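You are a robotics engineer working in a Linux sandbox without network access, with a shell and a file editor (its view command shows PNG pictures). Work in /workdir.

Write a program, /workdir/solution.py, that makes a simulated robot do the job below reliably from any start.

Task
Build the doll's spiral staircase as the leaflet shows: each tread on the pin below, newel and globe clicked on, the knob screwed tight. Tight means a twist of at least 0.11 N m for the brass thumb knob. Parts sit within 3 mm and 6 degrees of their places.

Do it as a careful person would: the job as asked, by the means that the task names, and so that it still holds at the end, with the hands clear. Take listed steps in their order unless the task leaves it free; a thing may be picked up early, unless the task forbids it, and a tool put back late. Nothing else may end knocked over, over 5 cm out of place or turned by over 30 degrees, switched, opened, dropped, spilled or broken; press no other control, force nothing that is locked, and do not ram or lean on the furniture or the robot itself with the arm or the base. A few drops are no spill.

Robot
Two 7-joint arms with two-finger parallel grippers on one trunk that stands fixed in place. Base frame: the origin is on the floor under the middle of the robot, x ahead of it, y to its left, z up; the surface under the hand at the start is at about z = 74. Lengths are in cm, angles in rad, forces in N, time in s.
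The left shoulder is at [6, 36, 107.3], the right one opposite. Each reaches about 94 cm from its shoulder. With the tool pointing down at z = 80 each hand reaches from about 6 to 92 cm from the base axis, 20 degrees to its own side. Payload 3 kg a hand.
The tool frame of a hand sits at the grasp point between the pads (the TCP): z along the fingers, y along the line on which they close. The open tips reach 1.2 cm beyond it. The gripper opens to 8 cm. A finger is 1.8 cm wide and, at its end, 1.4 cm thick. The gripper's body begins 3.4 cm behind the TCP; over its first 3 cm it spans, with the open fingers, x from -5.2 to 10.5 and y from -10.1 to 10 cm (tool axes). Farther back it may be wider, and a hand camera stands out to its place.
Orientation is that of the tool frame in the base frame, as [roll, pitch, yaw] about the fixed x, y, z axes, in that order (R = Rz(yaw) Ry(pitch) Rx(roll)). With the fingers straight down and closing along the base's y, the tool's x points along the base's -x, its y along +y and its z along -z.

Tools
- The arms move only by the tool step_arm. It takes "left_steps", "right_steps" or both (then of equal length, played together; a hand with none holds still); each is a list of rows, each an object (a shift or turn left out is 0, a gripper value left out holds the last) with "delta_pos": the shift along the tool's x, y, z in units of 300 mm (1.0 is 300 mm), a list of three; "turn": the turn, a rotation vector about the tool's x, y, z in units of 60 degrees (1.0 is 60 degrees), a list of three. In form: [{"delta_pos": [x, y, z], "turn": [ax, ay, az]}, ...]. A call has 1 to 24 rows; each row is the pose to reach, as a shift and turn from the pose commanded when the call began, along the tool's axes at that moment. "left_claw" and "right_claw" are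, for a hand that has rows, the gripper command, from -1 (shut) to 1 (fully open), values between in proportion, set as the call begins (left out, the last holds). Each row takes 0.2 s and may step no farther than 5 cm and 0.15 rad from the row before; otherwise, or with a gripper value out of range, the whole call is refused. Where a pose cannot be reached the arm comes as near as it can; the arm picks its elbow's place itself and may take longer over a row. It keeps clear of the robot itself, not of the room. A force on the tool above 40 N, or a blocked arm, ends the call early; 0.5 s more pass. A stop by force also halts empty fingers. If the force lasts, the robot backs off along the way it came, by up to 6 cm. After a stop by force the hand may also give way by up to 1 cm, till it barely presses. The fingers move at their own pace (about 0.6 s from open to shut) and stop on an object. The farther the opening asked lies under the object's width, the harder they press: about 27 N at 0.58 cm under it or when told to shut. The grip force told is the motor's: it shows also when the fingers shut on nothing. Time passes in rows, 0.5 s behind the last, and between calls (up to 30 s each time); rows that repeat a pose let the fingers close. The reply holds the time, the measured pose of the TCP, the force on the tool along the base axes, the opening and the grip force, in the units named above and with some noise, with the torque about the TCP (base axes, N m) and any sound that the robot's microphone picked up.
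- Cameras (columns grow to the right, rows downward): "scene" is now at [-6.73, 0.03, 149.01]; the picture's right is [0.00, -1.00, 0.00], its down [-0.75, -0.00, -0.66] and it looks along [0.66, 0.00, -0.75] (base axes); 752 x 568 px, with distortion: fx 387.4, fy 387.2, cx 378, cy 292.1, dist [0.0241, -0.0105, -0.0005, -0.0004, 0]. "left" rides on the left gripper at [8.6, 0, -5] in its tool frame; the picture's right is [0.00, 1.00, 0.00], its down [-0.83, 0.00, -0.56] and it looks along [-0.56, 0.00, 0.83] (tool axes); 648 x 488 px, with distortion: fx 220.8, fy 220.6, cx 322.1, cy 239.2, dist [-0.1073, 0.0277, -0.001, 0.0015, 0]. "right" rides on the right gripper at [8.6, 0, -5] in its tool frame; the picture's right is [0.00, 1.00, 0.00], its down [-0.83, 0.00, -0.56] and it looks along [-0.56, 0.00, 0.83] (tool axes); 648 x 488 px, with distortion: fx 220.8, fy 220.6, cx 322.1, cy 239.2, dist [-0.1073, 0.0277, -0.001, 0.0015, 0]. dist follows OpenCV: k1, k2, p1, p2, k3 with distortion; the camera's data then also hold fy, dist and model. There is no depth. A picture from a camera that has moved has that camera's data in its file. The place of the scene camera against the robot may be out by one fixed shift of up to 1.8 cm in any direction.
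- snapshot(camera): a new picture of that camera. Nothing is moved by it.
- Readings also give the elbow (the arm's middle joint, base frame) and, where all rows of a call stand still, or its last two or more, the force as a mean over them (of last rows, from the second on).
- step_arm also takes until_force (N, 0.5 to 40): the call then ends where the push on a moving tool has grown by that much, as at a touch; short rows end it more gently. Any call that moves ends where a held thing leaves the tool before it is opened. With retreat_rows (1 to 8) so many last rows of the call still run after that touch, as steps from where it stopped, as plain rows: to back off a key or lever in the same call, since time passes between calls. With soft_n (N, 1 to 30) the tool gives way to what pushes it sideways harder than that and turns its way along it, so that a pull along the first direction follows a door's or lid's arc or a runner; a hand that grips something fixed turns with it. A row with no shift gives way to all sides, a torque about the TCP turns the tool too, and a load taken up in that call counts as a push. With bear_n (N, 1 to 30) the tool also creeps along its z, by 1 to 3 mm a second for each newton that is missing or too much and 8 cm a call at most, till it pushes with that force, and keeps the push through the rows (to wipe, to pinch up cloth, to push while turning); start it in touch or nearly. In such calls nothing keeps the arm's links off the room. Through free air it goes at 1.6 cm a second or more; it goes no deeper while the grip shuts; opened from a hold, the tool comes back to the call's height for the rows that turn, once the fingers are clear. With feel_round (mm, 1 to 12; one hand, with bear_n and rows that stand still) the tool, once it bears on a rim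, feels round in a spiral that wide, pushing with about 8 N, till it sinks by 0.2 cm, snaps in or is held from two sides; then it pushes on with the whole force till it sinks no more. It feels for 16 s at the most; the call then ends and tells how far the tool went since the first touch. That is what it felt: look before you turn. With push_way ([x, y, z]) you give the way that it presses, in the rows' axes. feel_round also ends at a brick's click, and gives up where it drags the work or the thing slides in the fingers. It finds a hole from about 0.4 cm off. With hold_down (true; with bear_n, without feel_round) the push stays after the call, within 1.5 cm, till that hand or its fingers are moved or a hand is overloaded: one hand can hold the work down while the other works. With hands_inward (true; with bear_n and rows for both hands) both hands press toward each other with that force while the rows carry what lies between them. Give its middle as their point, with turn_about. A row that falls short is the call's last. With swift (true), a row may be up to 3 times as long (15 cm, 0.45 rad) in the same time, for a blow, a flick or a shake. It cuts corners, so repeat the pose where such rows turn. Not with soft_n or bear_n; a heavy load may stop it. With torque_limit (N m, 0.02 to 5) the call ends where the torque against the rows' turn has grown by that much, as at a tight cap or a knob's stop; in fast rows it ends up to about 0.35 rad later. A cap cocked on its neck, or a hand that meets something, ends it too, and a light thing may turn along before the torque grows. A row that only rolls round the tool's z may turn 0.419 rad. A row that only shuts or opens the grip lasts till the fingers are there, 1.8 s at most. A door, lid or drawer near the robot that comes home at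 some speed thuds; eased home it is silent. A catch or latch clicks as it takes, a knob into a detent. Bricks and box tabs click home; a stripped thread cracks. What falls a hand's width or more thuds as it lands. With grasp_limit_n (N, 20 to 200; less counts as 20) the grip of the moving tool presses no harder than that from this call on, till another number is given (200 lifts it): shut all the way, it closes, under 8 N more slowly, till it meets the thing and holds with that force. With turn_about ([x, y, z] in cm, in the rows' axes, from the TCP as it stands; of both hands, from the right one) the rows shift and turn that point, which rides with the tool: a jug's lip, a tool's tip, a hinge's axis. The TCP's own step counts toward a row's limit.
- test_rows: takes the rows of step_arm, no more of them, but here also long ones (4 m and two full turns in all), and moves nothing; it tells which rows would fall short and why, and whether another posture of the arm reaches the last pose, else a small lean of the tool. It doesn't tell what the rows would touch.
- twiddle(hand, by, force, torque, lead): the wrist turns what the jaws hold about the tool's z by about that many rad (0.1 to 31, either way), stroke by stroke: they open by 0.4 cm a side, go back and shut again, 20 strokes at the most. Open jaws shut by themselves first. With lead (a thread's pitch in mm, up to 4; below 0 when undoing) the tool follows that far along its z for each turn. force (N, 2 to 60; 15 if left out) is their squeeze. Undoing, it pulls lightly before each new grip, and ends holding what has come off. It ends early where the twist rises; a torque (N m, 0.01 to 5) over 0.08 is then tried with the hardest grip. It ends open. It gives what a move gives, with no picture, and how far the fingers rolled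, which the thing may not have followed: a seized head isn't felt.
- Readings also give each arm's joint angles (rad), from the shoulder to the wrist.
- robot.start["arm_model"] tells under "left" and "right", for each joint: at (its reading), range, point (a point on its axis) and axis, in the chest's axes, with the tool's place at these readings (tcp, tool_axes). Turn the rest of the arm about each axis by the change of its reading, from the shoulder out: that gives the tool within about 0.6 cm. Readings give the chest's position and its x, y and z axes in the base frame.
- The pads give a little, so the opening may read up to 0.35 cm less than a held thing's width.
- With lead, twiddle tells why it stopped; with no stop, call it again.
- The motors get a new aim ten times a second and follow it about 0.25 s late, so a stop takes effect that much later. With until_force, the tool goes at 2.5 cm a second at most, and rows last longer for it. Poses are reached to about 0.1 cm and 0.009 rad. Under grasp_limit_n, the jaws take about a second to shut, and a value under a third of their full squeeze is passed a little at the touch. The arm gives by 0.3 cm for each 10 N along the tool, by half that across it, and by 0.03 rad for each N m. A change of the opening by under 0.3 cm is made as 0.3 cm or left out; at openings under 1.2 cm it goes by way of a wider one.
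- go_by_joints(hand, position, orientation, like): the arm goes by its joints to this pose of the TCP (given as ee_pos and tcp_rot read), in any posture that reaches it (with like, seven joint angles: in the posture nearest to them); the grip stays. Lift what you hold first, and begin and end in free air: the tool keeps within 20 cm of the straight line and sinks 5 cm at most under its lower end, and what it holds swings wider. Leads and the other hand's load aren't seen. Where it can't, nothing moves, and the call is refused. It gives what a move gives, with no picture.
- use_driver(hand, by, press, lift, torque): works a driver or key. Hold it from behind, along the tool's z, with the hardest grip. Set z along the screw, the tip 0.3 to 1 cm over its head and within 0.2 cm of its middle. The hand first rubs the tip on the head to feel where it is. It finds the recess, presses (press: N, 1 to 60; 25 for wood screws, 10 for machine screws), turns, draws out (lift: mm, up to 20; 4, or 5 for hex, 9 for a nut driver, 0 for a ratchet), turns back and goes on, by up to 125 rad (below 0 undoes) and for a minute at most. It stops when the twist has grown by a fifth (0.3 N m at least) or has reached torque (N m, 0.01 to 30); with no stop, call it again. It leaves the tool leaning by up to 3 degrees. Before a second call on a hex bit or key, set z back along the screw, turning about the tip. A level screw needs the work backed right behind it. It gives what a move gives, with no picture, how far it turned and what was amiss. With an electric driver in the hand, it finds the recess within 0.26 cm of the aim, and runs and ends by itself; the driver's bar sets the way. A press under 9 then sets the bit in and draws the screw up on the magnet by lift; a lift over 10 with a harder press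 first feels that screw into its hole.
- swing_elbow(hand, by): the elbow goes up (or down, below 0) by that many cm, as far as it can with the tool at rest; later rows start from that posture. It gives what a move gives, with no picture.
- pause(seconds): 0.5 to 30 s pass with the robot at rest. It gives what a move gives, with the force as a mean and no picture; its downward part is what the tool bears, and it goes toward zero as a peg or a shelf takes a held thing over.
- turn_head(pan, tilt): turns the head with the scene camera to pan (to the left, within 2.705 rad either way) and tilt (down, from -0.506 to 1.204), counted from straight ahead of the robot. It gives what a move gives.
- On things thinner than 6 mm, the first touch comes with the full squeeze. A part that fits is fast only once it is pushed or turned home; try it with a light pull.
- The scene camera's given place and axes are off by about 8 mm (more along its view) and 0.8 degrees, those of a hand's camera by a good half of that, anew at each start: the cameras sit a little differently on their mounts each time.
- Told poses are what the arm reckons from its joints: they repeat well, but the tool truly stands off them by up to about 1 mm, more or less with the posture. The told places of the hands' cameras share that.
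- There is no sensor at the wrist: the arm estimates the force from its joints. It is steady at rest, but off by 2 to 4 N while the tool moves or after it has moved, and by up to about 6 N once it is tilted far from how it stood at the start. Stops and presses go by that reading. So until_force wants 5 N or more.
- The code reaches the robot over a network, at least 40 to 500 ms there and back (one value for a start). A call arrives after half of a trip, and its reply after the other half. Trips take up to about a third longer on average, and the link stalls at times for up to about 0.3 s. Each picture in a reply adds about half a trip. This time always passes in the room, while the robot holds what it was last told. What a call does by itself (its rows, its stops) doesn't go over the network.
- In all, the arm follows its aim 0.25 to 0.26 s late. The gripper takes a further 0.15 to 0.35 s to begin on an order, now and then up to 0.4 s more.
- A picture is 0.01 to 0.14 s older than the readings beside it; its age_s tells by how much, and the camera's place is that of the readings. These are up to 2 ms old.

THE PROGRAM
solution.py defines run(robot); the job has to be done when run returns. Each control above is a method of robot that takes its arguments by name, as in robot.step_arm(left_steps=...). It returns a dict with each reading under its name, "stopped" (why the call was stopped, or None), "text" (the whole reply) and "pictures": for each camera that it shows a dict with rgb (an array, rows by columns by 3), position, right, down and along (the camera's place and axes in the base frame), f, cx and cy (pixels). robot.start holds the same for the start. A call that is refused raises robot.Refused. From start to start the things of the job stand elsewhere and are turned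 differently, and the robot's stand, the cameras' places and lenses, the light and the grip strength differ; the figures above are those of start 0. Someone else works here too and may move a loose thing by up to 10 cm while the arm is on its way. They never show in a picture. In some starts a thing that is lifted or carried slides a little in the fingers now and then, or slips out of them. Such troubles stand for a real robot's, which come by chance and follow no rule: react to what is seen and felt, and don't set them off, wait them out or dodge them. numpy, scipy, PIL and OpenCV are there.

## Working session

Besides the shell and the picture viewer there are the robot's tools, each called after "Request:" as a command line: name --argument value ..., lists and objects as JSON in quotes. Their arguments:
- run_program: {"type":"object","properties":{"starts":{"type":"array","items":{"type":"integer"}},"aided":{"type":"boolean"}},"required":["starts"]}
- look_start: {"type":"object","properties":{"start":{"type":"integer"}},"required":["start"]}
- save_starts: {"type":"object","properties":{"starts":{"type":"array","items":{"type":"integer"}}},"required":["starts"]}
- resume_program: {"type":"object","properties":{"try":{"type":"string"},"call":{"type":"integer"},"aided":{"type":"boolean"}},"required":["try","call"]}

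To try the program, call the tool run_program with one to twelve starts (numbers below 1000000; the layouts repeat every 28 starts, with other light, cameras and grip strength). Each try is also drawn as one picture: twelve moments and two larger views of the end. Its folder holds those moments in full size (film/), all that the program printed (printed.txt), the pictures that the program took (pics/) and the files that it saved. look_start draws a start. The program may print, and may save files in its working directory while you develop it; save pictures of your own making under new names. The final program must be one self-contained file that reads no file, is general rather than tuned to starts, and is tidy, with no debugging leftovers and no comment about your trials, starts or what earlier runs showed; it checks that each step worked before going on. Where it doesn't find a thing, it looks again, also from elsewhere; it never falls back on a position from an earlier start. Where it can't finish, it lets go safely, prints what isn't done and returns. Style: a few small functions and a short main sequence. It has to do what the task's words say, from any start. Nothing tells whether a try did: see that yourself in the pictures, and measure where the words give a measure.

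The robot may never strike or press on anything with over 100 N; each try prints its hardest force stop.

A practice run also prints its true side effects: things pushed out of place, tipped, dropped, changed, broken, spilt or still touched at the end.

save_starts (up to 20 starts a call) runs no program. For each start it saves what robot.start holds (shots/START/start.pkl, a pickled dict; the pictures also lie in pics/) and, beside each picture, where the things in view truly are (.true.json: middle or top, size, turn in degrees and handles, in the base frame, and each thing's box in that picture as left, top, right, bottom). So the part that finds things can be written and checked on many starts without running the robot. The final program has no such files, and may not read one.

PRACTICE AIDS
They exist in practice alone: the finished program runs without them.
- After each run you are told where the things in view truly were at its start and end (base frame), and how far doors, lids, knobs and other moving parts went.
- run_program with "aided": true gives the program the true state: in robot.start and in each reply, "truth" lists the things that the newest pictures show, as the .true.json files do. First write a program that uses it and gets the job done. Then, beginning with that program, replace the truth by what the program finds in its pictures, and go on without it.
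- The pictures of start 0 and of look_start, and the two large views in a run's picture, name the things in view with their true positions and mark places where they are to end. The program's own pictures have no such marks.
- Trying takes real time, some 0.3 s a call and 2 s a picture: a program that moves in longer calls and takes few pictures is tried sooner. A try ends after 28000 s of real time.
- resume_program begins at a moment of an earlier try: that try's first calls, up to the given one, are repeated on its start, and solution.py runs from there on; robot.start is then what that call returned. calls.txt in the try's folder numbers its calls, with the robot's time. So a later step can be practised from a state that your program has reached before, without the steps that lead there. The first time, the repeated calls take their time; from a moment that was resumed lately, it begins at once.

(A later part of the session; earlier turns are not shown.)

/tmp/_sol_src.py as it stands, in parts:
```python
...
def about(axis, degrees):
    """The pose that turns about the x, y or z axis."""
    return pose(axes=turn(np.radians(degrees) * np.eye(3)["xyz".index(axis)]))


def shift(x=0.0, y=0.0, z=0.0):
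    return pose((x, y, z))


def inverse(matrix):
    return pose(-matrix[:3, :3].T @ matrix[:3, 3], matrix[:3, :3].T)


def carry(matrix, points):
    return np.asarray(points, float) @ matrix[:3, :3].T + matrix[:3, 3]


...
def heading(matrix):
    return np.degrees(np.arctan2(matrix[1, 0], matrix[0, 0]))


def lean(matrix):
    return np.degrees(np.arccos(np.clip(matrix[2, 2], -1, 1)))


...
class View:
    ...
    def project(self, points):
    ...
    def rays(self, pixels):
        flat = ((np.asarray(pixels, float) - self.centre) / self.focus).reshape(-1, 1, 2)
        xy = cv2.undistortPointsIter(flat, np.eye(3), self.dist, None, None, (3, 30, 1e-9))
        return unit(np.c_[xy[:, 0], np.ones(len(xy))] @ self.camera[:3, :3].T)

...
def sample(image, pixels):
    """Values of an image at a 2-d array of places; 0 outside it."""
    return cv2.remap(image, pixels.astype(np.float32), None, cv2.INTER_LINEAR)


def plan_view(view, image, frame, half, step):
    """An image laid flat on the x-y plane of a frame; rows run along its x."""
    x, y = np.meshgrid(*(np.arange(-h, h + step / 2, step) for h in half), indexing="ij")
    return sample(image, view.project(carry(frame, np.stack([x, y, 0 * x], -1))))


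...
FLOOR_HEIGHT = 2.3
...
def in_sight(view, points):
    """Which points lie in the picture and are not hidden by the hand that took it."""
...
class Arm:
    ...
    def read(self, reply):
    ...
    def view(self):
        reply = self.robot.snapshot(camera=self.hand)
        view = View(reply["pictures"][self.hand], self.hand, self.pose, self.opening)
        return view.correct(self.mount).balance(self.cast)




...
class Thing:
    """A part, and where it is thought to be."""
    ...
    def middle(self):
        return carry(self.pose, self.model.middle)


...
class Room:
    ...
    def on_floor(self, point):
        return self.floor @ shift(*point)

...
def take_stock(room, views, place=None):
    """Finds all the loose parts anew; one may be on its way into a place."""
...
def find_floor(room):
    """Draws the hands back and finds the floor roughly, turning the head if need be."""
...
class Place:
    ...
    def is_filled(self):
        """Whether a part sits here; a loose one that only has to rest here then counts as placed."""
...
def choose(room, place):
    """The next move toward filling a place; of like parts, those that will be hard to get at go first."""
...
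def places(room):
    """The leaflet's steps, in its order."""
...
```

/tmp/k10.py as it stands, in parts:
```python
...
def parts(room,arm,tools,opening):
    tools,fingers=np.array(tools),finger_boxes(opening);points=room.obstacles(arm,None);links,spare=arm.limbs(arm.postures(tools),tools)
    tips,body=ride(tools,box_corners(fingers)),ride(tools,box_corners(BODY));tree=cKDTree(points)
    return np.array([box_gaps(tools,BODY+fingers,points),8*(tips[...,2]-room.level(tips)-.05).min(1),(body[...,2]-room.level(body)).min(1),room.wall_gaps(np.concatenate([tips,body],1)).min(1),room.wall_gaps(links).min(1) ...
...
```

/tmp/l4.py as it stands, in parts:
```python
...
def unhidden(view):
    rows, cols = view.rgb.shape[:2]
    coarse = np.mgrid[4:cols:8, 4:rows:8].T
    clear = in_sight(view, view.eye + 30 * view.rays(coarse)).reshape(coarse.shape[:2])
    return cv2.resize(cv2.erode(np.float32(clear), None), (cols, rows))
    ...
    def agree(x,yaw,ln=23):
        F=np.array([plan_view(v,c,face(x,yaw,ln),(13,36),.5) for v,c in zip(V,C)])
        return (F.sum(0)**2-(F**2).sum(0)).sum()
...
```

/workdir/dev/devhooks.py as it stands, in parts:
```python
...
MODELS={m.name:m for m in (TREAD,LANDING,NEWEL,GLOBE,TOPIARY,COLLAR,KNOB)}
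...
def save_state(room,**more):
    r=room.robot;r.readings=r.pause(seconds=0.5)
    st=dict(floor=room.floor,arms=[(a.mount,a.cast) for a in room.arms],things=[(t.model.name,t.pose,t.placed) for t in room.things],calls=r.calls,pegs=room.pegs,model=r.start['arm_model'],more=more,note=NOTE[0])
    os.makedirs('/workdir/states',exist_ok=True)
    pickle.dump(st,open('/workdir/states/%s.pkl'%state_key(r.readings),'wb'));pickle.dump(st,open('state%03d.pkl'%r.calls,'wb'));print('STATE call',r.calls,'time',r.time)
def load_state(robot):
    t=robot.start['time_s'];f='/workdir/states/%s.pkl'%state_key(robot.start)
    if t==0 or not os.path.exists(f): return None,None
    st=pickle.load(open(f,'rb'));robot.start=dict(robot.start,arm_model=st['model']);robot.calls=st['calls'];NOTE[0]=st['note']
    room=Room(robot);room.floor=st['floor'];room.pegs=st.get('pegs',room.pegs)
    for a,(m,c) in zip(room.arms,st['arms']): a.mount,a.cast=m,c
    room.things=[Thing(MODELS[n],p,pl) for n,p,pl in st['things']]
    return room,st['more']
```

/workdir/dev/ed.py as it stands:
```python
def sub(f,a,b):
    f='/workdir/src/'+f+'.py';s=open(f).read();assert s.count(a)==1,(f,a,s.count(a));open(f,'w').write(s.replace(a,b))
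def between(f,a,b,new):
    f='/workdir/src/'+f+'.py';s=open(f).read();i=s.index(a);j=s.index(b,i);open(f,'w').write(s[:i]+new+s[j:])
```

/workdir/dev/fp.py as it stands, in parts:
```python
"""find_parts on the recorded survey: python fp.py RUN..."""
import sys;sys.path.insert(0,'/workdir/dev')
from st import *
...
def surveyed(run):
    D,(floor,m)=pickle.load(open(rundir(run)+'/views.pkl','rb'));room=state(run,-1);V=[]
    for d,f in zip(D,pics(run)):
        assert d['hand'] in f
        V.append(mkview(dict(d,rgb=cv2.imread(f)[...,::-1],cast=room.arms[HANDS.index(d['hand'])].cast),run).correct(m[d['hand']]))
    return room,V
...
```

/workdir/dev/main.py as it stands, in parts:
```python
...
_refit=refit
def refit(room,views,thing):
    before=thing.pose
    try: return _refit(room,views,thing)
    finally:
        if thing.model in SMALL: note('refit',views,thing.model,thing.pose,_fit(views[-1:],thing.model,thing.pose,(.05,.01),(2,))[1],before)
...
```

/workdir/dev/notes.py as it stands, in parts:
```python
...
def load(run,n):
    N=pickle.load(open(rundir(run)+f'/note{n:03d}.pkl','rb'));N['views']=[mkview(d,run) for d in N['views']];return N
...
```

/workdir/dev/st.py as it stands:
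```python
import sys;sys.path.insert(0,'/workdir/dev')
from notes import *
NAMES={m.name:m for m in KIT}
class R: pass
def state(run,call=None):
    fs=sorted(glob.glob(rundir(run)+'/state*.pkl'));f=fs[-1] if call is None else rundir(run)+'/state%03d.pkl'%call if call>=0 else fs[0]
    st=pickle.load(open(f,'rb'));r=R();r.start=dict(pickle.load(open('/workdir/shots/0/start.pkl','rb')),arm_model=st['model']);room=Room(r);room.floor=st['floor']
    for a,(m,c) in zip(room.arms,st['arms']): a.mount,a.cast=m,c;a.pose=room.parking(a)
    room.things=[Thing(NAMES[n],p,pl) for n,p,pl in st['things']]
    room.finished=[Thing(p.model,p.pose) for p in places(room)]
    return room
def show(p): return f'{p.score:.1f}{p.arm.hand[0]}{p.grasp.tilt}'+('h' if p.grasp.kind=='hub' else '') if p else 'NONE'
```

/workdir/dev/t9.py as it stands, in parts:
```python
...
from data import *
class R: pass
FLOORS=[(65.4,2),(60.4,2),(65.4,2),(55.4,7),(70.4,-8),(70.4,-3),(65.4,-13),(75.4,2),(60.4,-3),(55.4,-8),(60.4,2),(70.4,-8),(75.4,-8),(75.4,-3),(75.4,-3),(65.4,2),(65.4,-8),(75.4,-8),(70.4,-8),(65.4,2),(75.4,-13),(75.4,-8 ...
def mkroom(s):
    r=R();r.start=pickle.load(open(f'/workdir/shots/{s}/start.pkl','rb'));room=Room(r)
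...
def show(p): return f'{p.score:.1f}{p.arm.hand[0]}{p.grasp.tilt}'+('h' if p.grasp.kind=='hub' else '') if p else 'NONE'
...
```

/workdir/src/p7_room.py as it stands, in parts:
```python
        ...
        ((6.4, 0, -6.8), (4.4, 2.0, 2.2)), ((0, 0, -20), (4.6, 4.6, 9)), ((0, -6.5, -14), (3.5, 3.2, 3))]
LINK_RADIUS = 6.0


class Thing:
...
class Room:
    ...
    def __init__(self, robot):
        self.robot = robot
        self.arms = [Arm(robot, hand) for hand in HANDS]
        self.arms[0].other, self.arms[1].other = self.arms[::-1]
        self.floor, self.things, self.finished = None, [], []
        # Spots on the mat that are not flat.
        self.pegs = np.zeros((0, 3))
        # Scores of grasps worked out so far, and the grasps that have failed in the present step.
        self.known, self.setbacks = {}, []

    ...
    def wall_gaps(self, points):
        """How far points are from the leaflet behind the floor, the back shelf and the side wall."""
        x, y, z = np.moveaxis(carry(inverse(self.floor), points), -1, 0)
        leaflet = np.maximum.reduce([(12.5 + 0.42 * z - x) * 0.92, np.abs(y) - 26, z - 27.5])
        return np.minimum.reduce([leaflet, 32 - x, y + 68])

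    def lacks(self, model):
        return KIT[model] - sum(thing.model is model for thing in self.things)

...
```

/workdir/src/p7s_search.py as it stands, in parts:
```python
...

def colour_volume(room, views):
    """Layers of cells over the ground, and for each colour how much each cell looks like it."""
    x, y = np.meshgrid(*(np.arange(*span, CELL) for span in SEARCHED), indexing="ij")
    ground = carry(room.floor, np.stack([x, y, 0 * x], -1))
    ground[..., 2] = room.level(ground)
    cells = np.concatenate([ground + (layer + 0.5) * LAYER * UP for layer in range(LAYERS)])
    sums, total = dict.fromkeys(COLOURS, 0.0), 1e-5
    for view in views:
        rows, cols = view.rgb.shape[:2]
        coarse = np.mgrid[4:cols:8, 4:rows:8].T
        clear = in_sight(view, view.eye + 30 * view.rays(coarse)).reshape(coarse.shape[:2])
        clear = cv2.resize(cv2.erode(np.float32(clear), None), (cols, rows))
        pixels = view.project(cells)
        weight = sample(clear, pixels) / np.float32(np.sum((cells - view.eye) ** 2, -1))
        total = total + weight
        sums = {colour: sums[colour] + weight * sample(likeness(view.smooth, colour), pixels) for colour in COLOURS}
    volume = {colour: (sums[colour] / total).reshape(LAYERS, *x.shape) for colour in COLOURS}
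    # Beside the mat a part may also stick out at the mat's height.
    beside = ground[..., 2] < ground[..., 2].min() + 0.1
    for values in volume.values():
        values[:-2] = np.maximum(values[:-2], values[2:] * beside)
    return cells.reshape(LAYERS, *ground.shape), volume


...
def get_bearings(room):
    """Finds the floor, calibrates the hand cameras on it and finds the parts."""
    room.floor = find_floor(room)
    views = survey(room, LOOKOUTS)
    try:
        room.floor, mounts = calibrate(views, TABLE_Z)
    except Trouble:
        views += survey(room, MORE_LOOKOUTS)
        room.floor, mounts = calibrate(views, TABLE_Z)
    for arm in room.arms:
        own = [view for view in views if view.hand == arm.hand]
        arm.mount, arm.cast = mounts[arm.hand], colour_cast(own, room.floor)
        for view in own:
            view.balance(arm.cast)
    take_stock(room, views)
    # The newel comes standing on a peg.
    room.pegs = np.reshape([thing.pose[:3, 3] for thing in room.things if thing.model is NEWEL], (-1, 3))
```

```bash
cd /workdir; cat src/p6_arm.py; sed -n 60,134p src/p5_fit.py
```

```text
# ---------------------------------------------------------------- arms

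EASY_POSTURE = np.array([0.0, 0.2, 0.0, 1.9, 0.0, 1.0, 0.0])
EMPTY = 0.15


def eased(length):
    """Shares of a move that is `length` full-speed rows long, with a soft start and stop."""
    count = int(np.ceil(1.6 * length)) + 1
    return (1 - np.cos(np.linspace(0, np.pi, count + 1)[1:])) / 2


def line(start, goal, shares):
    spin = turn_vector(start[:3, :3].T @ goal[:3, :3])
    return [pose(start[:3, 3] + s * (goal[:3, 3] - start[:3, 3]), start[:3, :3] @ turn(s * spin))
            for s in shares]


def smooth_line(start, goal, pace=4.5):
    """The rows of a straight move, of at most `pace` cm each."""
    distance, angle = apart(start, goal)
    return line(start, goal, eased(max(distance / pace, angle / 8)))


def rows_from(start, path):
    steps = [inverse(start) @ goal for goal in path]
    return [{"delta_pos": (step[:3, 3] / 30).tolist(),
             "turn": (turn_vector(step[:3, :3]) / (np.pi / 3)).tolist()} for step in steps]


class Arm:
    """One arm: its readings, its kinematics, its moves and its camera."""

    def __init__(self, robot, hand):
        self.robot, self.hand = robot, hand
        self.mount, self.cast = np.zeros(6), np.ones(3)
        self.side = 1 if hand == "left" else -1
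        # The part in the fingers, its pose in the tool's frame, and the opening that frees it.
        self.load, self.held, self.wide = None, None, 8.0
        self.heard = ""
        model = robot.start["arm_model"][hand]
        chest = pose(robot.start["chest position"], np.transpose(robot.start["chest axes"]))
        self.rest, self.limits = np.array(model["at"]), np.array(model["range"])
        self.pivots = carry(chest, model["point"])
        self.hinges = unit(np.array(model["axis"]) @ chest[:3, :3].T)
        self.rest_tool = chest @ pose(model["tcp"], np.transpose(model["tool_axes"]))
        self.read(robot.start)

    def read(self, reply):
        angles = reply[self.hand + "_tcp_rot"]
        self.aim = self.pose = pose(reply[self.hand + "_ee_pos"], Rotation.from_euler("xyz", angles).as_matrix())
        self.joints = np.array(reply[self.hand + "_joint angles"])
        self.opening = reply[self.hand + "_grip_width"]
        self.heard += reply["text"].partition("heard:")[2]
        if "blocked" in (reply.get("stopped") or ""):
            raise Trouble(f"the {self.hand} arm has met something")
        if self.load and self.opening < EMPTY:
            name, self.load = self.load.model.name, None
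            raise Trouble(f"the {name} has slipped out of the fingers")
        return reply

    def call(self, control, **arguments):
        try:
            return self.read(getattr(self.robot, control)(**arguments))
        except self.robot.Refused as refusal:
            raise Trouble(f"the {self.hand} arm refused a move ({refusal})") from refusal

    def to_hold(self, target, height=0.0):
        """The tool's pose that puts the held part at, or some height over, a target."""
        return moved(target, height * UP) @ inverse(self.held)

    def height_over(self, target):
        return (self.pose @ self.held)[2, 3] - target[2, 3]

    def forward(self, joints):
        """Tool poses, and the places and axes of the joints, for rows of joint angles."""
        frame = np.tile(np.eye(4), (len(joints), 1, 1))
        pivots, hinges = [], []
        for pivot, hinge, angle in zip(self.pivots, self.hinges, (joints - self.rest).T):
            pivots.append(frame[:, :3, :3] @ pivot + frame[:, :3, 3])
            hinges.append(frame[:, :3, :3] @ hinge)
            step = np.tile(np.eye(4), (len(joints), 1, 1))
            step[:, :3, :3] = turn(angle[:, None] * hinge)
            step[:, :3, 3] = pivot - step[:, :3, :3] @ pivot
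            frame = frame @ step
        return frame @ self.rest_tool, np.stack(pivots, 1), np.stack(hinges, 1)

    def postures(self, goals):
        """Elbow-up joint angles for tool poses."""
        goals = np.reshape(goals, (-1, 4, 4))
        joints = np.tile(EASY_POSTURE, (len(goals), 1))
        towards = goals[:, :3, 3] - 20 * goals[:, :3, 2] - self.pivots[0]
        joints[:, 0] = joints[:, 2] = np.arctan2(towards[:, 1], towards[:, 0]) * self.hinges[0, 2] / 2
        for _ in range(25):
            tools, pivots, hinges = self.forward(joints)
            error = np.c_[goals[:, :3, 3] - tools[:, :3, 3], 30 * np.cross(tools[:, :3, 2], goals[:, :3, 2])]
            pointing = hinges - (hinges @ tools[:, :3, 2:3]) * tools[:, None, :3, 2]
            effect = np.concatenate([np.cross(hinges, tools[:, None, :3, 3] - pivots), 30 * pointing], 2)
            effect = effect[:, :6]
            push = np.linalg.solve(effect.transpose(0, 2, 1) @ effect + 4 * np.eye(6), error[..., None])
            step = (effect @ push)[..., 0]
            joints[:, :6] += step / np.maximum(1, 2 * np.abs(step).max(1, keepdims=True))
            joints = np.clip(joints, *self.limits.T)
            joints[:, 3] = np.maximum(joints[:, 3], 0.5)
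        tools, pivots, hinges = self.forward(joints)
        roll = np.arctan2(np.sum(np.cross(tools[:, :3, 0], goals[:, :3, 0]) * hinges[:, 6], 1),
                          np.sum(tools[:, :3, 0] * goals[:, :3, 0], 1))
        middle = self.limits[6].mean()
        joints[:, 6] = middle + np.radians(wrap(np.degrees(roll - middle)))
        return joints

    def track(self, joints, path):
        """The joint angles with which the arm follows a path from a posture: it always moves them least."""
        trail = []
        for goal in path:
            for _ in range(2):
                (at,), (pivots,), (hinges,) = self.forward(joints[None])
                effect = np.c_[np.cross(hinges, at[:3, 3] - pivots), 30 * hinges]
                error = np.r_[goal[:3, 3] - at[:3, 3], 30 * turn_vector(goal[:3, :3] @ at[:3, :3].T)]
                step = effect @ np.linalg.solve(effect.T @ effect + np.eye(6), error)
                joints = np.clip(joints + step, *self.limits.T)
            trail.append(joints)
        return np.array(trail)

    def limbs(self, joints, goals):
        """Points along the forearm and the wrist, and the reach to spare in cm, for postures that are meant for tool poses."""
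        tools, pivots, hinges = self.forward(joints)
        miss = np.linalg.norm((goals - tools)[:, :3] * [20, 20, 20, 1], axis=(1, 2))
        stretch = np.linalg.norm(self.pivots[3] - self.pivots[0]) + np.linalg.norm(self.pivots[4] - self.pivots[3])
        spare = stretch - np.linalg.norm(pivots[:, 4] - pivots[:, 0], axis=1)
        to_limit = np.minimum(joints - self.limits[:, 0], self.limits[:, 1] - joints).min(1)
        forearm = np.linspace(pivots[:, 3], pivots[:, 4], 9, axis=1)
        side_plate = forearm[:, 4:] - self.side * hinges[:, 5:6] * np.linspace(3, 7.5, 5)[:, None]
        wrist = pivots[:, 4:5] + 4.4 * self.side * np.cross(hinges[:, 5:6], hinges[:, 6:])
        return np.concatenate([forearm, side_plate, wrist], 1), np.minimum(spare, 15 * (to_limit - 0.1)) - miss

    def follow(self, path, opening=None, **options):
        """Runs through a path; the last reply tells if it was stopped."""
        if opening is not None:
            options[self.hand + "_claw"] = float(np.clip(opening / 4 - 1, -1, 1))
        for first in range(0, len(path), 23):
            chunk = path[max(first - 1, 0):first + 23]
            reply = self.call("step_arm", **{self.hand + "_steps": rows_from(self.aim, chunk)}, **options)
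            distance, angle = apart(self.pose, chunk[-1])
            if reply["stopped"] or distance > 1.0 or angle > 5:
                break
            if distance < 0.15 and angle < 0.8:
                self.aim = line(chunk[-1], self.pose, [0.25])[0]
        return reply

    def check_arrival(self, reply, goal):
        distance, angle = apart(self.pose, goal)
        if reply["stopped"] or distance > 0.5 or angle > 3:
            raise Trouble(f"the {self.hand} arm fell short on its way ({reply['stopped'] or 'out of reach'})")

    def run(self, *corners):
        """Moves straight from corner to corner, in free air."""
        legs = [leg for leg in zip((self.aim, *corners), corners) if max(apart(*leg)) > 0.2]
        if legs:
            path = [step for leg in legs for step in smooth_line(*leg)] + [corners[-1]]
            self.check_arrival(self.follow(path), corners[-1])

    def swing(self, goal, posture):
        """Goes by the joints to a pose and a posture, and tells if the robot agreed to that."""
        angles = Rotation.from_matrix(goal[:3, :3]).as_euler("xyz")
        try:
            reply = self.robot.go_by_joints(hand=self.hand, position=goal[:3, 3].tolist(),
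                                            orientation=angles.tolist(), like=posture.tolist())
        except self.robot.Refused:
            return False
        self.check_arrival(self.read(reply), goal)
        return True

    def glide(self, goal, pace=4.5, **options):
        """Moves straight, by at most `pace` cm a row."""
        return self.follow(smooth_line(self.aim, goal, pace) + [goal], **options)

    def grip(self, opening):
        return self.follow([self.aim], opening)

    def view(self):
        reply = self.robot.snapshot(camera=self.hand)
        view = View(reply["pictures"][self.hand], self.hand, self.pose, self.opening)
        return view.correct(self.mount).balance(self.cast)


    def ink_at(offset):
        cols, rows = np.rint((spots + offset * normals - low) * zoom).astype(int).T
        return canvas[np.clip(rows, 0, len(canvas) - 1), np.clip(cols, 0, canvas.shape[1] - 1)]

    keep = (ink_at(-0.7) == inks) & (ink_at(0.7) != inks) & (ink_at(1.6) != inks)
    keep &= in_sight(view, carry(at, points))
    return points[keep], normals[keep], inks[keep] - 1


def edges(view, spots, normals, colours, reach):
    """How far out from each spot the edge of its colour lies, in pixels, and how clear it is."""
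    offsets = np.arange(-reach - 3, reach + 3.1, 0.5)
    strips = sample(view.smooth, spots[:, None] + offsets[:, None] * normals[:, None])
    tones = strips @ np.float32([[0.25, 0.7, 0.4], [0.25, 0, -0.8], [0.25, -0.7, 0.4]])
    change = np.gradient(tones, 0.5, axis=1)
    slope = np.linalg.norm(change, axis=2) / (0.5 * tones[..., 0] + 25)

    def out(values, pixels):
        return np.roll(values, -int(2 * pixels), 1)[:, 6:-6]

    middle, offsets = out(slope, 0), offsets[6:-6]
    score = (middle >= out(slope, -0.5)) * (middle > out(slope, 0.5)) * np.tanh(middle / 0.15)
    for index in np.unique(colours):
        name, rows = list(COLOURS)[index], colours == index
        fits, darker = likeness(strips[rows], name), out(change[rows, :, 0], 0) > 0
        # A bright background bleeds into a dark part and a glossy rim mirrors it: their colours are read farther in.
        within = np.maximum.reduce([out(fits, -1), out(fits, -1.5), out(fits, -3) * (darker | (name == "yellow"))])
        score[rows] *= (0.1 + 0.9 * within) * (darker if name in HOLES else 1 - 0.6 * out(fits, 1.5))
        score[rows] *= np.where(darker | (name != "mahogany"), 1, 0.5)
    best = (score * np.exp(-0.5 * (offsets / reach) ** 2)).argmax(1)
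    rows = np.arange(len(spots))
    before, peak, after = (slope[rows, best + k] for k in (5, 6, 7))
    fine = np.clip(0.25 * (after - before) / np.maximum(2 * peak - before - after, 1e-6), -0.25, 0.25)
    return offsets[best] + fine, score[rows, best]


def nudged(at, model, change):
    """A pose shifted and turned about the model's middle."""
    middle = carry(at, model.middle)
    axes = turn(change[3:]) @ at[:3, :3]
    return pose(middle + change[:3] - axes @ model.middle, axes)


def fit(views, model, guess, slack=(1.0, 0.3), reaches=(5, 4, 3, 2, 2), tally=np.mean):
    """The pose near a guess at which a model's outline suits the views, and how well (0 to 1).

    `slack` is how far the guess may be off, in cm and rad: one value each, or three.
    """
    stiffness = np.diag(np.concatenate([np.broadcast_to(s, 3) for s in slack]) ** -2.0)
    at, quality = guess, 0.0
    for reach in reaches:
        effects, gaps, weights = [], [], []
        for view in views:
            points, normals, colours = outline(view, model, at)
            if len(points) < 8:
                continue
            spots = view.project(carry(at, points))
            gap, weight = edges(view, spots, normals, colours, reach)
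            shifted = [view.project(carry(nudged(at, model, 1e-3 * way), points)) for way in np.eye(6)]
            effects.append(np.sum((shifted - spots) * normals, 2).T * 1e3)
            gaps.append(gap)
            weights.append(weight)
        if not gaps:
            return guess, 0.0
        effect, gap, weight = (np.concatenate(a) for a in (effects, gaps, weights))
        drift = np.r_[carry(at, model.middle) - carry(guess, model.middle), turn_vector(at[:3, :3] @ guess[:3, :3].T)]
        change = np.zeros(6)
        for tolerance in np.geomspace(0.7 * reach, 0.3 * reach, 5):
            trust = weight / (1 + ((gap - effect @ change) / tolerance) ** 2) ** 2 / reach
            change = np.linalg.solve(effect.T * trust @ effect + stiffness, effect.T * trust @ gap - stiffness @ drift)
        at = nudged(at, model, change)
        quality = tally(weight / (1 + (gap - effect @ change) ** 4))
    return at, quality
```

```bash
cd /workdir; sed -i 's/def refit(room,views,thing):/def refit(views,thing):/; s/return _refit(room,views,thing)/return _refit(views,thing)/' dev/main.py
cat > /tmp/e1.py <<'EOF'
import sys;sys.path.insert(0,'/workdir/dev')
from ed import *
sub('p7s_search','''        rows, cols = view.rgb.shape[:2]
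        coarse = np.mgrid[4:cols:8, 4:rows:8].T
        clear = in_sight(view, view.eye + 30 * view.rays(coarse)).reshape(coarse.shape[:2])
        clear = cv2.resize(cv2.erode(np.float32(clear), None), (cols, rows))
        pixels = view.project(cells)
        weight = sample(clear, pixels) /''','''        pixels = view.project(cells)
        weight = sample(unhidden(view), pixels) /''')
sub('p7s_search','''def colour_volume(room, views):''','''def unhidden(view):
    """A mask of the pixels that the hand itself leaves free."""
    rows, cols = view.rgb.shape[:2]
    coarse = np.mgrid[4:cols:8, 4:rows:8].T
    clear = in_sight(view, view.eye + 30 * view.rays(coarse)).reshape(coarse.shape[:2])
    return cv2.resize(cv2.erode(np.float32(clear), None), (cols, rows))


def find_leaflet(room, views):
    """Finds the leaflet behind the floor: on its face, and only there, the pictures agree."""
    def details(view):
        light = np.log(view.rgb.mean(2) + 20)
        return np.tanh(5 * (cv2.GaussianBlur(light, (0, 0), 1.5) - cv2.GaussianBlur(light, (0, 0), 5))) * unhidden(view)

    images, step, found = list(map(details, views)), 0.5, []
    for x, yaw in itertools.product(np.arange(11, 21, 0.6), range(-14, 15, 2)):
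        foot = room.floor @ shift(x, 0, -FLOOR_HEIGHT) @ about("z", yaw)
        face = foot @ about("y", LEAFLET_LEAN - 90) @ shift(x=15)
        flat = np.array([plan_view(view, image, face, (14, 42), step) for view, image in zip(views, images)])
        agreed = (flat.sum(0) ** 2 - (flat ** 2).sum(0)).sum(0)
        spans = np.convolve(agreed, np.ones(int(LEAFLET_WIDTH / step) + 3), "same")
        found.append((spans.max(), foot @ shift(y=step * spans.argmax() - 42)))
    print(np.round(np.percentile([f[0] for f in found],[50,90,100])),end=' ')
    return max(found, key=lambda entry: entry[0])[1]


def colour_volume(room, views):''')
sub('p7_room','LINK_RADIUS = 6.0\n','LINK_RADIUS = 6.0\nLEAFLET_WIDTH, LEAFLET_HEIGHT, LEAFLET_LEAN = 42.0, 29.5, 30.0\n')
EOF
python /tmp/e1.py
cat > /tmp/l5.py <<'EOF'
import sys;sys.path.insert(0,'/workdir/dev')
from fp import *
rows=[]
for run in sys.argv[1:]:
    room,V=surveyed(run);t0=time.time();L=find_leaflet(room,V);r=inverse(room.floor)@L
    print(run,r[:3,3].round(1),round(heading(r)),'world',L[:2,3].round(1),round(heading(L)),'floor',room.floor[:2,3].round(1),'%.1fs'%(time.time()-t0),flush=True)
    U=[unhidden(v) for v in V];f=L@about('y',-60)@shift(x=18)
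    W=np.array([plan_view(v,u,f,(20,28),.15)/np.sum((v.eye-f[:3,3])**2)**2 for v,u in zip(V,U)])
    I=np.array([plan_view(v,v.smooth,f,(20,28),.15) for v in V])
    im=np.uint8(np.clip((I*W[...,None]).sum(0)/(W.sum(0)[...,None]+1e-12),0,255))[::-1,::-1].copy()
    cv2.rectangle(im,(int(7/.15),int((38-34)/.15)),(int(49/.15),int(38/.15)),(255,0,0),1);rows.append(im)
rows+=[0*rows[0]]*(-len(rows)%4)
cv2.imwrite('/tmp/a.png',np.vstack([np.hstack(rows[i:i+4]) for i in range(0,len(rows),4)])[...,::-1])
EOF
ls runs/031_*/views.pkl runs/028*/views.pkl; OMP_NUM_THREADS=1 python /tmp/l5.py $(cd runs; ls -d 031_* 032_*)
```

```text
runs/028_start31/views.pkl
runs/028_start33/views.pkl
runs/028_start35/views.pkl
runs/028_start38/views.pkl
runs/031_start40/views.pkl
runs/031_start42/views.pkl
runs/031_start48/views.pkl
runs/031_start51/views.pkl
runs/031_start53/views.pkl
runs/031_start58/views.pkl
runs/031_start59/views.pkl
runs/031_start63/views.pkl
[ 2987.  8381. 17964.] 031_start40 [ 12.6 -12.5  -2.3] 2 world [ 88.2 -20.4] 2 floor [75.5 -8. ] 2.5s
[ 5386. 11759. 23003.] 031_start42 [14.5  4.5 -2.3] -6 world [89.9  1.4] -6 floor [75.4 -3. ] 2.5s
[ 6928. 13855. 23704.] 031_start48 [15.2  3.5 -2.3] 0 world [90.6 -9.4] 0 floor [ 75.4 -12.9] 2.4s
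[ 4944.  9768. 16942.] 031_start51 [15.2  4.  -2.3] 8 world [70.7  5.9] 8 floor [55.4  2. ] 2.5s
[ 4568. 11281. 21705.] 031_start53 [13.5  3.  -2.3] -2 world [84. -5.] -2 floor [70.5 -8. ] 3.1s
[ 4589.  9069. 16364.] 031_start58 [16.3 -4.5 -2.3] 6 world [81.8 -2.4] 6 floor [65.5  2. ] 3.1s
[ 4976. 10907. 25566.] 031_start59 [15.8  3.4 -2.3] -10 world [71.3 10.4] -10 floor [55.5  7. ] 2.5s
[ 5872. 12537. 22472.] 031_start63 [14.6 -4.  -2.3] 0 world [90.1 -2. ] 0 floor [75.5  2. ] 2.9s
[ 1938.  6560. 13828.] 032_start68 [ 12.7 -13.   -2.3] 2 world [ 88.1 -20.9] 2 floor [75.4 -7.9] 2.8s
[ 6220. 14411. 28056.] 032_start70 [14.4  4.  -2.3] -6 world [89.9  1. ] -6 floor [75.5 -3. ] 2.7s
[ 5211.  9387. 16725.] 032_start73 [15.8 -4.5 -2.3] 0 world [ 91.2 -12.6] 0 floor [75.4 -8.1] 2.6s
[ 4723. 10004. 16953.] 032_start76 [15.3  3.5 -2.3] -2 world [90.7 -9.5] -2 floor [ 75.4 -13. ] 2.4s
[ 3939.  8547. 15318.] 032_start79 [15.2  4.  -2.3] 8 world [70.7  5.9] 8 floor [55.4  1.9] 2.6s
[ 5862. 13832. 25756.] 032_start81 [13.5  2.5 -2.3] -2 world [83.9 -5.5] -2 floor [70.4 -8. ] 2.9s
[ 5343. 10620. 18824.] 032_start86 [16.3 -4.5 -2.3] 6 world [81.8 -2.5] 6 floor [65.5  2. ] 3.0s
[ 3547.  8320. 19232.] 032_start87 [15.8  3.4 -2.3] -10 world [71.3 10.4] -10 floor [55.4  7. ] 2.6s
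```

View /tmp/a.png

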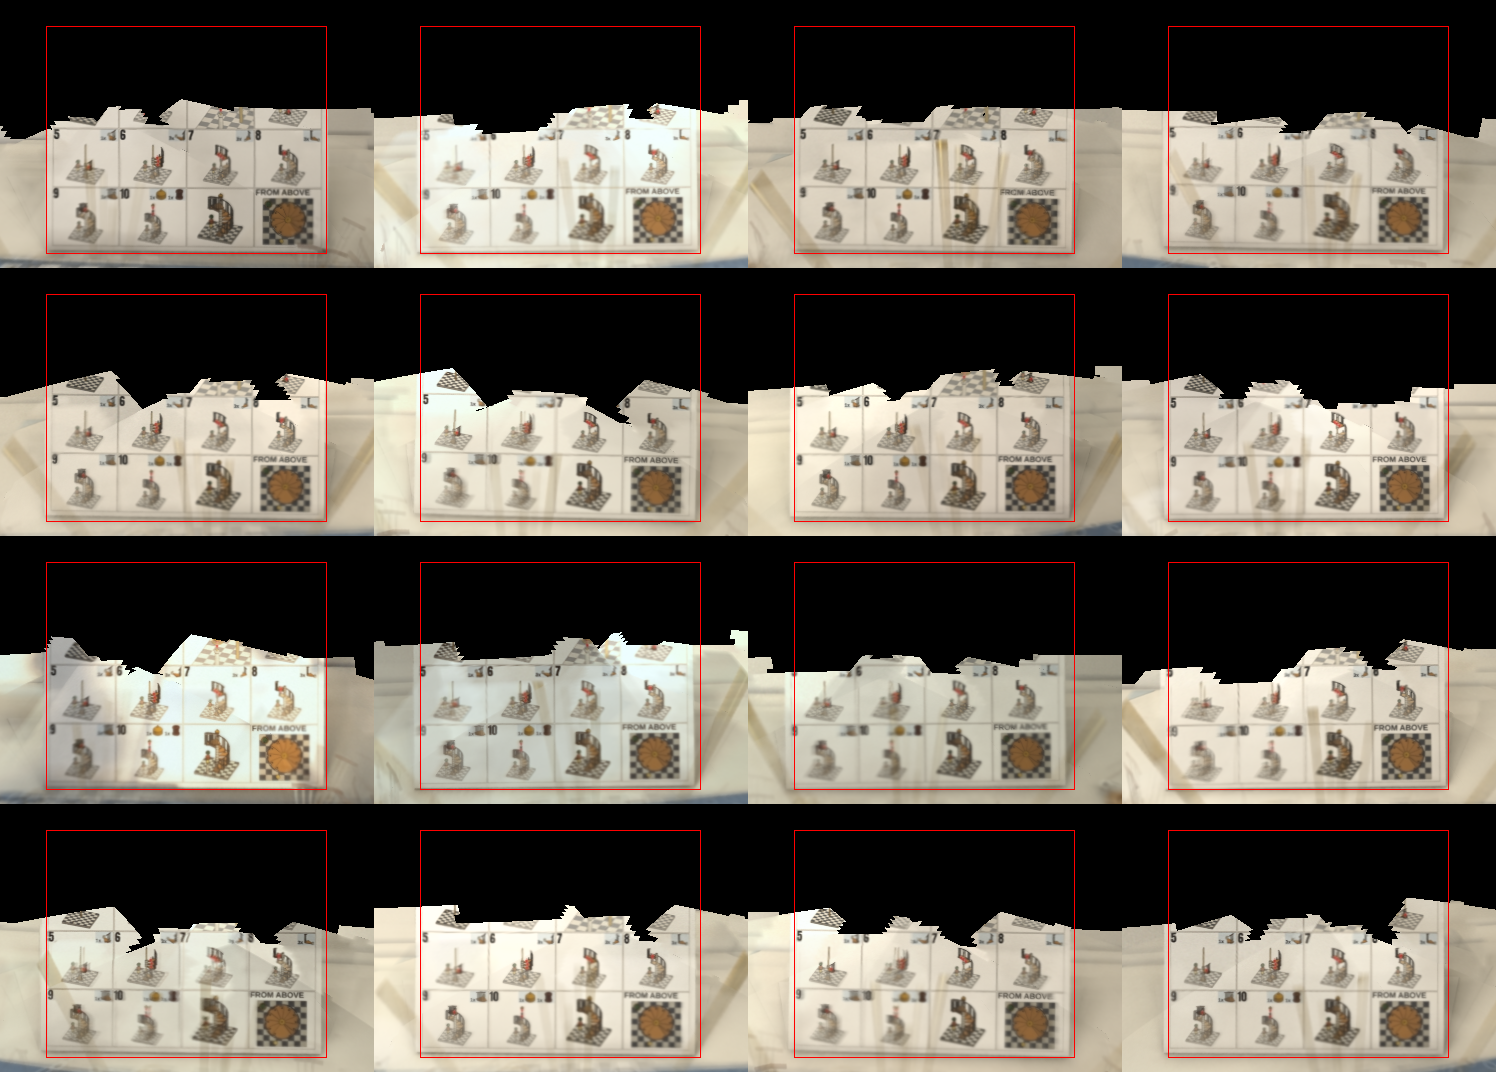

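```bash
cd /workdir; cat > /tmp/e1.py <<'EOF'
import sys;sys.path.insert(0,'/workdir/dev')
from ed import *
sub('p7s_search',"    print(np.round(np.percentile([f[0] for f in found],[50,90,100])),end=' ')\n","")
sub('p7s_search','''"""Finds the leaflet behind the floor: on its face, and only there, the pictures agree."""''','''"""The middle of the leaflet's foot. The pictures agree on its print only where its face really is."""''')
sub('p7s_search','''        return np.tanh(5 * (cv2.GaussianBlur(light, (0, 0), 1.5) - cv2.GaussianBlur(light, (0, 0), 5))) * unhidden(view)
''','''        fine, coarse = (cv2.GaussianBlur(light, (0, 0), blur) for blur in (1.5, 5))
        return np.tanh(5 * (fine - coarse)) * unhidden(view)
''')
between('p7_room','''        x, y, z = np.moveaxis(carry(inverse(self.floor), points), -1, 0)
        leaflet''','''    def lacks''','''        x, y, z = np.moveaxis(carry(inverse(self.leaflet), points), -1, 0)
        in_front = z * np.sin(np.radians(LEAFLET_LEAN)) - x * np.cos(np.radians(LEAFLET_LEAN))
        leaflet = np.maximum.reduce([in_front - 1.2, np.abs(y) - LEAFLET_WIDTH / 2 - 2, z - LEAFLET_HEIGHT])
        x, y, _ = np.moveaxis(carry(inverse(self.floor), points), -1, 0)
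        return np.minimum.reduce([leaflet, 32 - x, y + 68])

''')
sub('p7_room','self.floor, self.things, self.finished = None, [], []','self.floor, self.leaflet, self.things, self.finished = None, None, [], []')
sub('p7s_search','''    room.floor = find_floor(room)
    views''','''    room.floor = find_floor(room)
    # Until it is measured, the leaflet is taken to stand right behind the floor.
    room.leaflet = room.on_floor((11, 0, -FLOOR_HEIGHT))
    views''')
sub('p7s_search','''    take_stock(room, views)
    # The newel''','''    room.leaflet = find_leaflet(room, views)
    take_stock(room, views)
    # The newel''')
sub('p7s_search','"""Finds the floor, calibrates the hand cameras on it and finds the parts."""','"""Finds the floor, calibrates the hand cameras on it, and finds the leaflet and the parts."""')
EOF
python /tmp/e1.py
python - <<'EOF'
import re
f='/workdir/dev/devhooks.py';s=open(f).read()
s=s.replace("st=dict(floor=room.floor,","st=dict(leaflet=room.leaflet,floor=room.floor,")
s=s.replace("room.pegs=st.get('pegs',room.pegs)","room.pegs=st.get('pegs',room.pegs);room.leaflet=st['leaflet'] if 'leaflet' in st else room.floor@pickle.load(open('/workdir/dev/leaflets.pkl','rb'))[tuple(np.round(room.floor[:2,3]+.1).astype(int).tolist())]")
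open(f,'w').write(s)
f='/workdir/dev/st.py';s=open(f).read()
s=s.replace("room.floor=st['floor']\n","room.floor=st['floor']\n    room.leaflet=st['leaflet'] if 'leaflet' in st else LEAF.get(int(run.split('start')[1])%28,room.on_floor((12,0,-2.3)))\n")
s=s.replace("class R: pass","class R: pass\nimport os\nLEAF=pickle.load(open('/workdir/dev/leaf.pkl','rb')) if os.path.exists('/workdir/dev/leaf.pkl') else {}")
open(f,'w').write(s)
EOF
cat > /tmp/l6.py <<'EOF'
import sys;sys.path.insert(0,'/workdir/dev')
from fp import *
out={};by={}
for run in sys.argv[1:]:
    try: room,V=surveyed(run)
    except Exception as e: print(run,e);continue
    L=find_leaflet(room,V);out[int(run.split('start')[1])%28]=L;r=inverse(room.floor)@L;by[tuple(np.round(room.floor[:2,3]+.1).astype(int).tolist())]=r
    print(run,r[:3,3].round(1),round(heading(r)),room.floor[:2,3].round(1))
pickle.dump(out,open('/workdir/dev/leaf.pkl','wb'));pickle.dump(by,open('/workdir/dev/leaflets.pkl','wb'))
EOF
OMP_NUM_THREADS=1 python /tmp/l6.py $(cd runs; ls -d 028_* 032_* ) 031_start63; cat dev/t9.py
```

```text
028_start31 [15.9  3.9 -2.3] -10 [55.4  7. ]
028_start33 [14.5 -1.  -2.3] -4 [70.4 -2.9]
028_start35 [14.6 -4.  -2.3] 0 [75.4  2. ]
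028_start38 [15.3  1.5 -2.3] -4 [60.5  2. ]
032_start68 [ 12.7 -13.   -2.3] 2 [75.4 -7.9]
032_start70 [14.4  4.  -2.3] -6 [75.5 -3. ]
032_start73 [15.8 -4.5 -2.3] 0 [75.4 -8.1]
032_start76 [15.3  3.5 -2.3] -2 [ 75.4 -13. ]
032_start79 [15.2  4.  -2.3] 8 [55.4  1.9]
032_start81 [13.5  2.5 -2.3] -2 [70.4 -8. ]
032_start86 [16.3 -4.5 -2.3] 6 [65.5  2. ]
032_start87 [15.8  3.4 -2.3] -10 [55.4  7. ]
031_start63 [14.6 -4.  -2.3] 0 [75.5  2. ]
import sys;sys.path.insert(0,'/workdir/dev')
from data import *
class R: pass
FLOORS=[(65.4,2),(60.4,2),(65.4,2),(55.4,7),(70.4,-8),(70.4,-3),(65.4,-13),(75.4,2),(60.4,-3),(55.4,-8),(60.4,2),(70.4,-8),(75.4,-8),(75.4,-3),(75.4,-3),(65.4,2),(65.4,-8),(75.4,-8),(70.4,-8),(65.4,2),(75.4,-13),(75.4,-8),(70.4,7),(55.4,2),(75.4,-3),(70.4,-8),(65.4,2),(55.4,7)]
def mkroom(s):
    r=R();r.start=pickle.load(open(f'/workdir/shots/{s}/start.pkl','rb'));room=Room(r)
    T={}
    for f in glob.glob(f'/workdir/shots/{s}/pics/*.true.json'):
        for t in json.load(open(f))['things']: T[(t['name'],tuple(t['centre']))]=t
    T=[t for t in T.values() if t['name'] in MODELS]
    room.floor=shift(*FLOORS[s%28],76.3)
    room.things=[Thing(MODELS[t['name']],true_pose(t)) for t in T]
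    for t in room.things:
        if t.model.round: t.pose[:3,:3]=np.eye(3)
    for t in room.things: t.pose[2,3]=room.level(t.cloud[t.model.cloud[:,2]<.1]).max()
    for a in room.arms:a.pose=room.parking(a)
    room.pegs=np.reshape([t.pose[:3,3] for t in room.things if t.model is NEWEL],(-1,3))
    return room
def show(p): return f'{p.score:.1f}{p.arm.hand[0]}{p.grasp.tilt}'+('h' if p.grasp.kind=='hub' else '') if p else 'NONE'
def do(room,place,name):
    if not place.loose(): room.things.append(Thing(place.model,place.pose,True));return ''
    o=name+':'
    for _ in range(6):
        try: p=choose(room,place)
        except Trouble:
            t=place.loose()[0];t.pose=place.pose;t.placed=True;return o+'NONE'
        p.thing.pose=p.target
        if p.place is place: p.thing.placed=True;return o+show(p)
        o+='('+p.thing.model.name[:3]+show(p)+')'
    return o+'LOOP'
if __name__=='__main__':
  for s in map(int,sys.argv[1:]):
    room=mkroom(s);t0=time.time();out=[];room.finished=[Thing(p.model,p.pose) for p in places(room)]
    for n,place in zip('top new glo 0 1 2 3 4 5 6 7 8 9 10 11 col knob'.split(),places(room)): out.append(do(room,place,n))
    print(s,room.floor[:2,3],' '.join(out),round(time.time()-t0),flush=True)
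```

```bash
cd /workdir; python - <<'EOF'
f='/workdir/dev/t9.py';s=open(f).read()
s=s.replace("    room.things=[Thing(MODELS","    room.leaflet=pickle.load(open('/workdir/dev/leaf.pkl','rb')).get(s%28,room.on_floor((14,0,-2.3)))\n    room.things=[Thing(MODELS")
open(f,'w').write(s)
EOF
cat > /tmp/t1.py <<'EOF'
import sys;sys.path.insert(0,'/workdir/dev')
from st import *
import t9
room=state('032_start73',569)
print([(t.model.name,t.middle.round(1),round(lean(t.pose))) for t in room.things if not t.placed])
for place in places(room):
    if place.is_filled(): continue
    o=''
    for _ in range(6):
        t0=time.time()
        try: p=choose(room,place)
        except Trouble as e: print(e);break
        print(place.model.name,p.thing.model.name,show(p),p.place is place,p.target[:3,3].round(1),round(lean(p.target)),round(time.time()-t0))
        p.thing.pose=p.target
        if p.place is place: p.thing.placed=True;break
EOF
OMP_NUM_THREADS=1 python /tmp/t1.py & OMP_NUM_THREADS=1 python dev/t9.py 17 12 20; wait
```

```text
17 [75.4 -8. ] top:(kno0.1l35)1.4l-30 new:2.7l0  0:1.7r45 1:2.4r55 2:2.3r55 3:1.1r45 4:2.1r55 5:1.9r55 6:2.1l65 7:1.8r55 8:2.5l45 9:2.6l30 10:2.0r-15 11:2.5r30 col:1.7r0 knob:(kno1.8l0)1.8r0 31
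[('knob', array([75.8, 19.1, 75.6]), 176), ('collar', array([52.4, -7. , 74.9]), 90), ('landing', array([ 88.6, -41.1,  78.3]), 10)]
landing landing 2.2r45 True [76.2 -8.1 94. ] 0 10
collar collar 0.4r75 True [76.2 -8.1 95.6] 0 18
the fingers cannot get at the knob
12 [75.4 -8. ] top:(top1.4r30)1.4l-30 new:2.7l0  0:1.8r45 1:(tre1.2r0h)2.4r55 2:2.0l55 3:1.1r45 4:1.3r-45 5:(tre2.0l30)2.0r55 6:(tre2.1l30)2.1l65 7:(tre2.2r15)2.2r65 8:1.1r-15 9:2.6r30 10:1.7l30 11:2.6r45 col:1.7r0 knob:1.9r0 124
20 [ 75.4 -13. ] top:(tre2.1r30)1.1l-30 new:2.7r0  0:(tre2.3l30)2.4r55 1:2.4r55 2:1.6l55 3:0.9r-45 4:2.4r55 5:1.3r45 6:1.9l65 7:2.3r55 8:2.4l45 9:2.6r30 10:2.2r0 11:2.4r45 col:1.9r0 knob:2.1r0 51
```

```bash
cd /workdir; (OMP_NUM_THREADS=1 python dev/fp.py 032_start68 032_start70 032_start73 032_start76 031_start63 031_start40 > /tmp/f1.txt 2>&1 &  OMP_NUM_THREADS=1 python dev/fp.py 032_start79 032_start81 032_start86 032_start87 031_start58 031_start48 > /tmp/f2.txt 2>&1; wait); cat /tmp/f1.txt /tmp/f2.txt
```

```text
032_start68 lacks [] top e0.08 L0 q0.76 | col e0.09 L0 q0.67 | new e0.09 L0 q0.64 | kno e0.09 L0 q0.57 | glo e0.04 L0 q0.46 | lan e0.06 L9 q0.36 43
032_start70 lacks [] top e0.01 L0 q0.69 | kno e0.05 L40 q0.67 | new e0.02 L0 q0.59 | col e0.01 L0 q0.63 | glo e0.02 L0 q0.61 | tre e0.11 L17 q0.47 | tre e0.10 L15 q0.50 | lan e0.14 L0 q0.36 45
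032_start73 lacks [] top e0.03 L0 q0.72 | new e0.03 L0 q0.65 | kno e0.08 L0 q0.62 | col e0.06 L90 q0.55 | glo e0.01 L0 q0.56 | lan e0.06 L10 q0.32 45
032_start76 lacks [] new e0.02 L0 q0.72 | kno e0.03 L0 q0.69 | top e0.02 L0 q0.71 | glo e0.04 L0 q0.74 | col e0.04 L0 q0.66 | lan e0.11 L0 q0.52 39
031_start63 lacks [] new e0.06 L0 q0.69 | col e0.02 L0 q0.70 | top e0.06 L0 q0.70 | glo e0.02 L0 q0.76 | kno e0.03 L0 q0.60 | tre e0.04 L15 q0.48 | lan e0.15 L0 q0.44 39
031_start40 lacks [] top e0.09 L0 q0.79 | new e0.08 L0 q0.73 | col e0.09 L0 q0.70 | kno e0.10 L0 q0.62 | glo e0.07 L0 q0.66 | lan e0.06 L9 q0.43 43
032_start79 lacks [] kno e0.09 L0 q0.76 | new e0.05 L0 q0.68 | col e0.05 L0 q0.71 | glo e0.02 L0 q0.78 | top e0.04 L0 q0.67 | lan e0.24 L0 q0.55 | tre e0.10 L13 q0.50 44
032_start81 lacks [] top e0.06 L0 q0.67 | kno e0.04 L0 q0.66 | new e0.05 L0 q0.62 | col e0.04 L0 q0.66 | glo e0.03 L0 q0.68 | lan e0.05 L0 q0.43 | tre e0.12 L14 q0.37 41
032_start86 lacks [] new e0.04 L0 q0.71 | col e0.04 L0 q0.70 | top e0.04 L0 q0.66 | glo e0.07 L75 q0.65 | kno e0.04 L0 q0.60 | lan e0.08 L0 q0.38 48
032_start87 lacks [] top e0.05 L0 q0.76 | new e0.03 L0 q0.67 | kno e0.02 L0 q0.68 | col e0.03 L0 q0.67 | glo e0.04 L0 q0.73 | lan e0.01 L0 q0.33 42
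031_start58 lacks [] new e0.06 L0 q0.69 | kno e0.07 L0 q0.70 | top e0.07 L0 q0.69 | col e0.06 L0 q0.68 | glo e0.06 L75 q0.63 | lan e0.13 L0 q0.41 46
031_start48 lacks [] new e0.05 L0 q0.74 | top e0.03 L0 q0.70 | glo e0.03 L0 q0.78 | kno e0.03 L0 q0.64 | col e0.07 L0 q0.67 | lan e0.16 L0 q0.47 36
```

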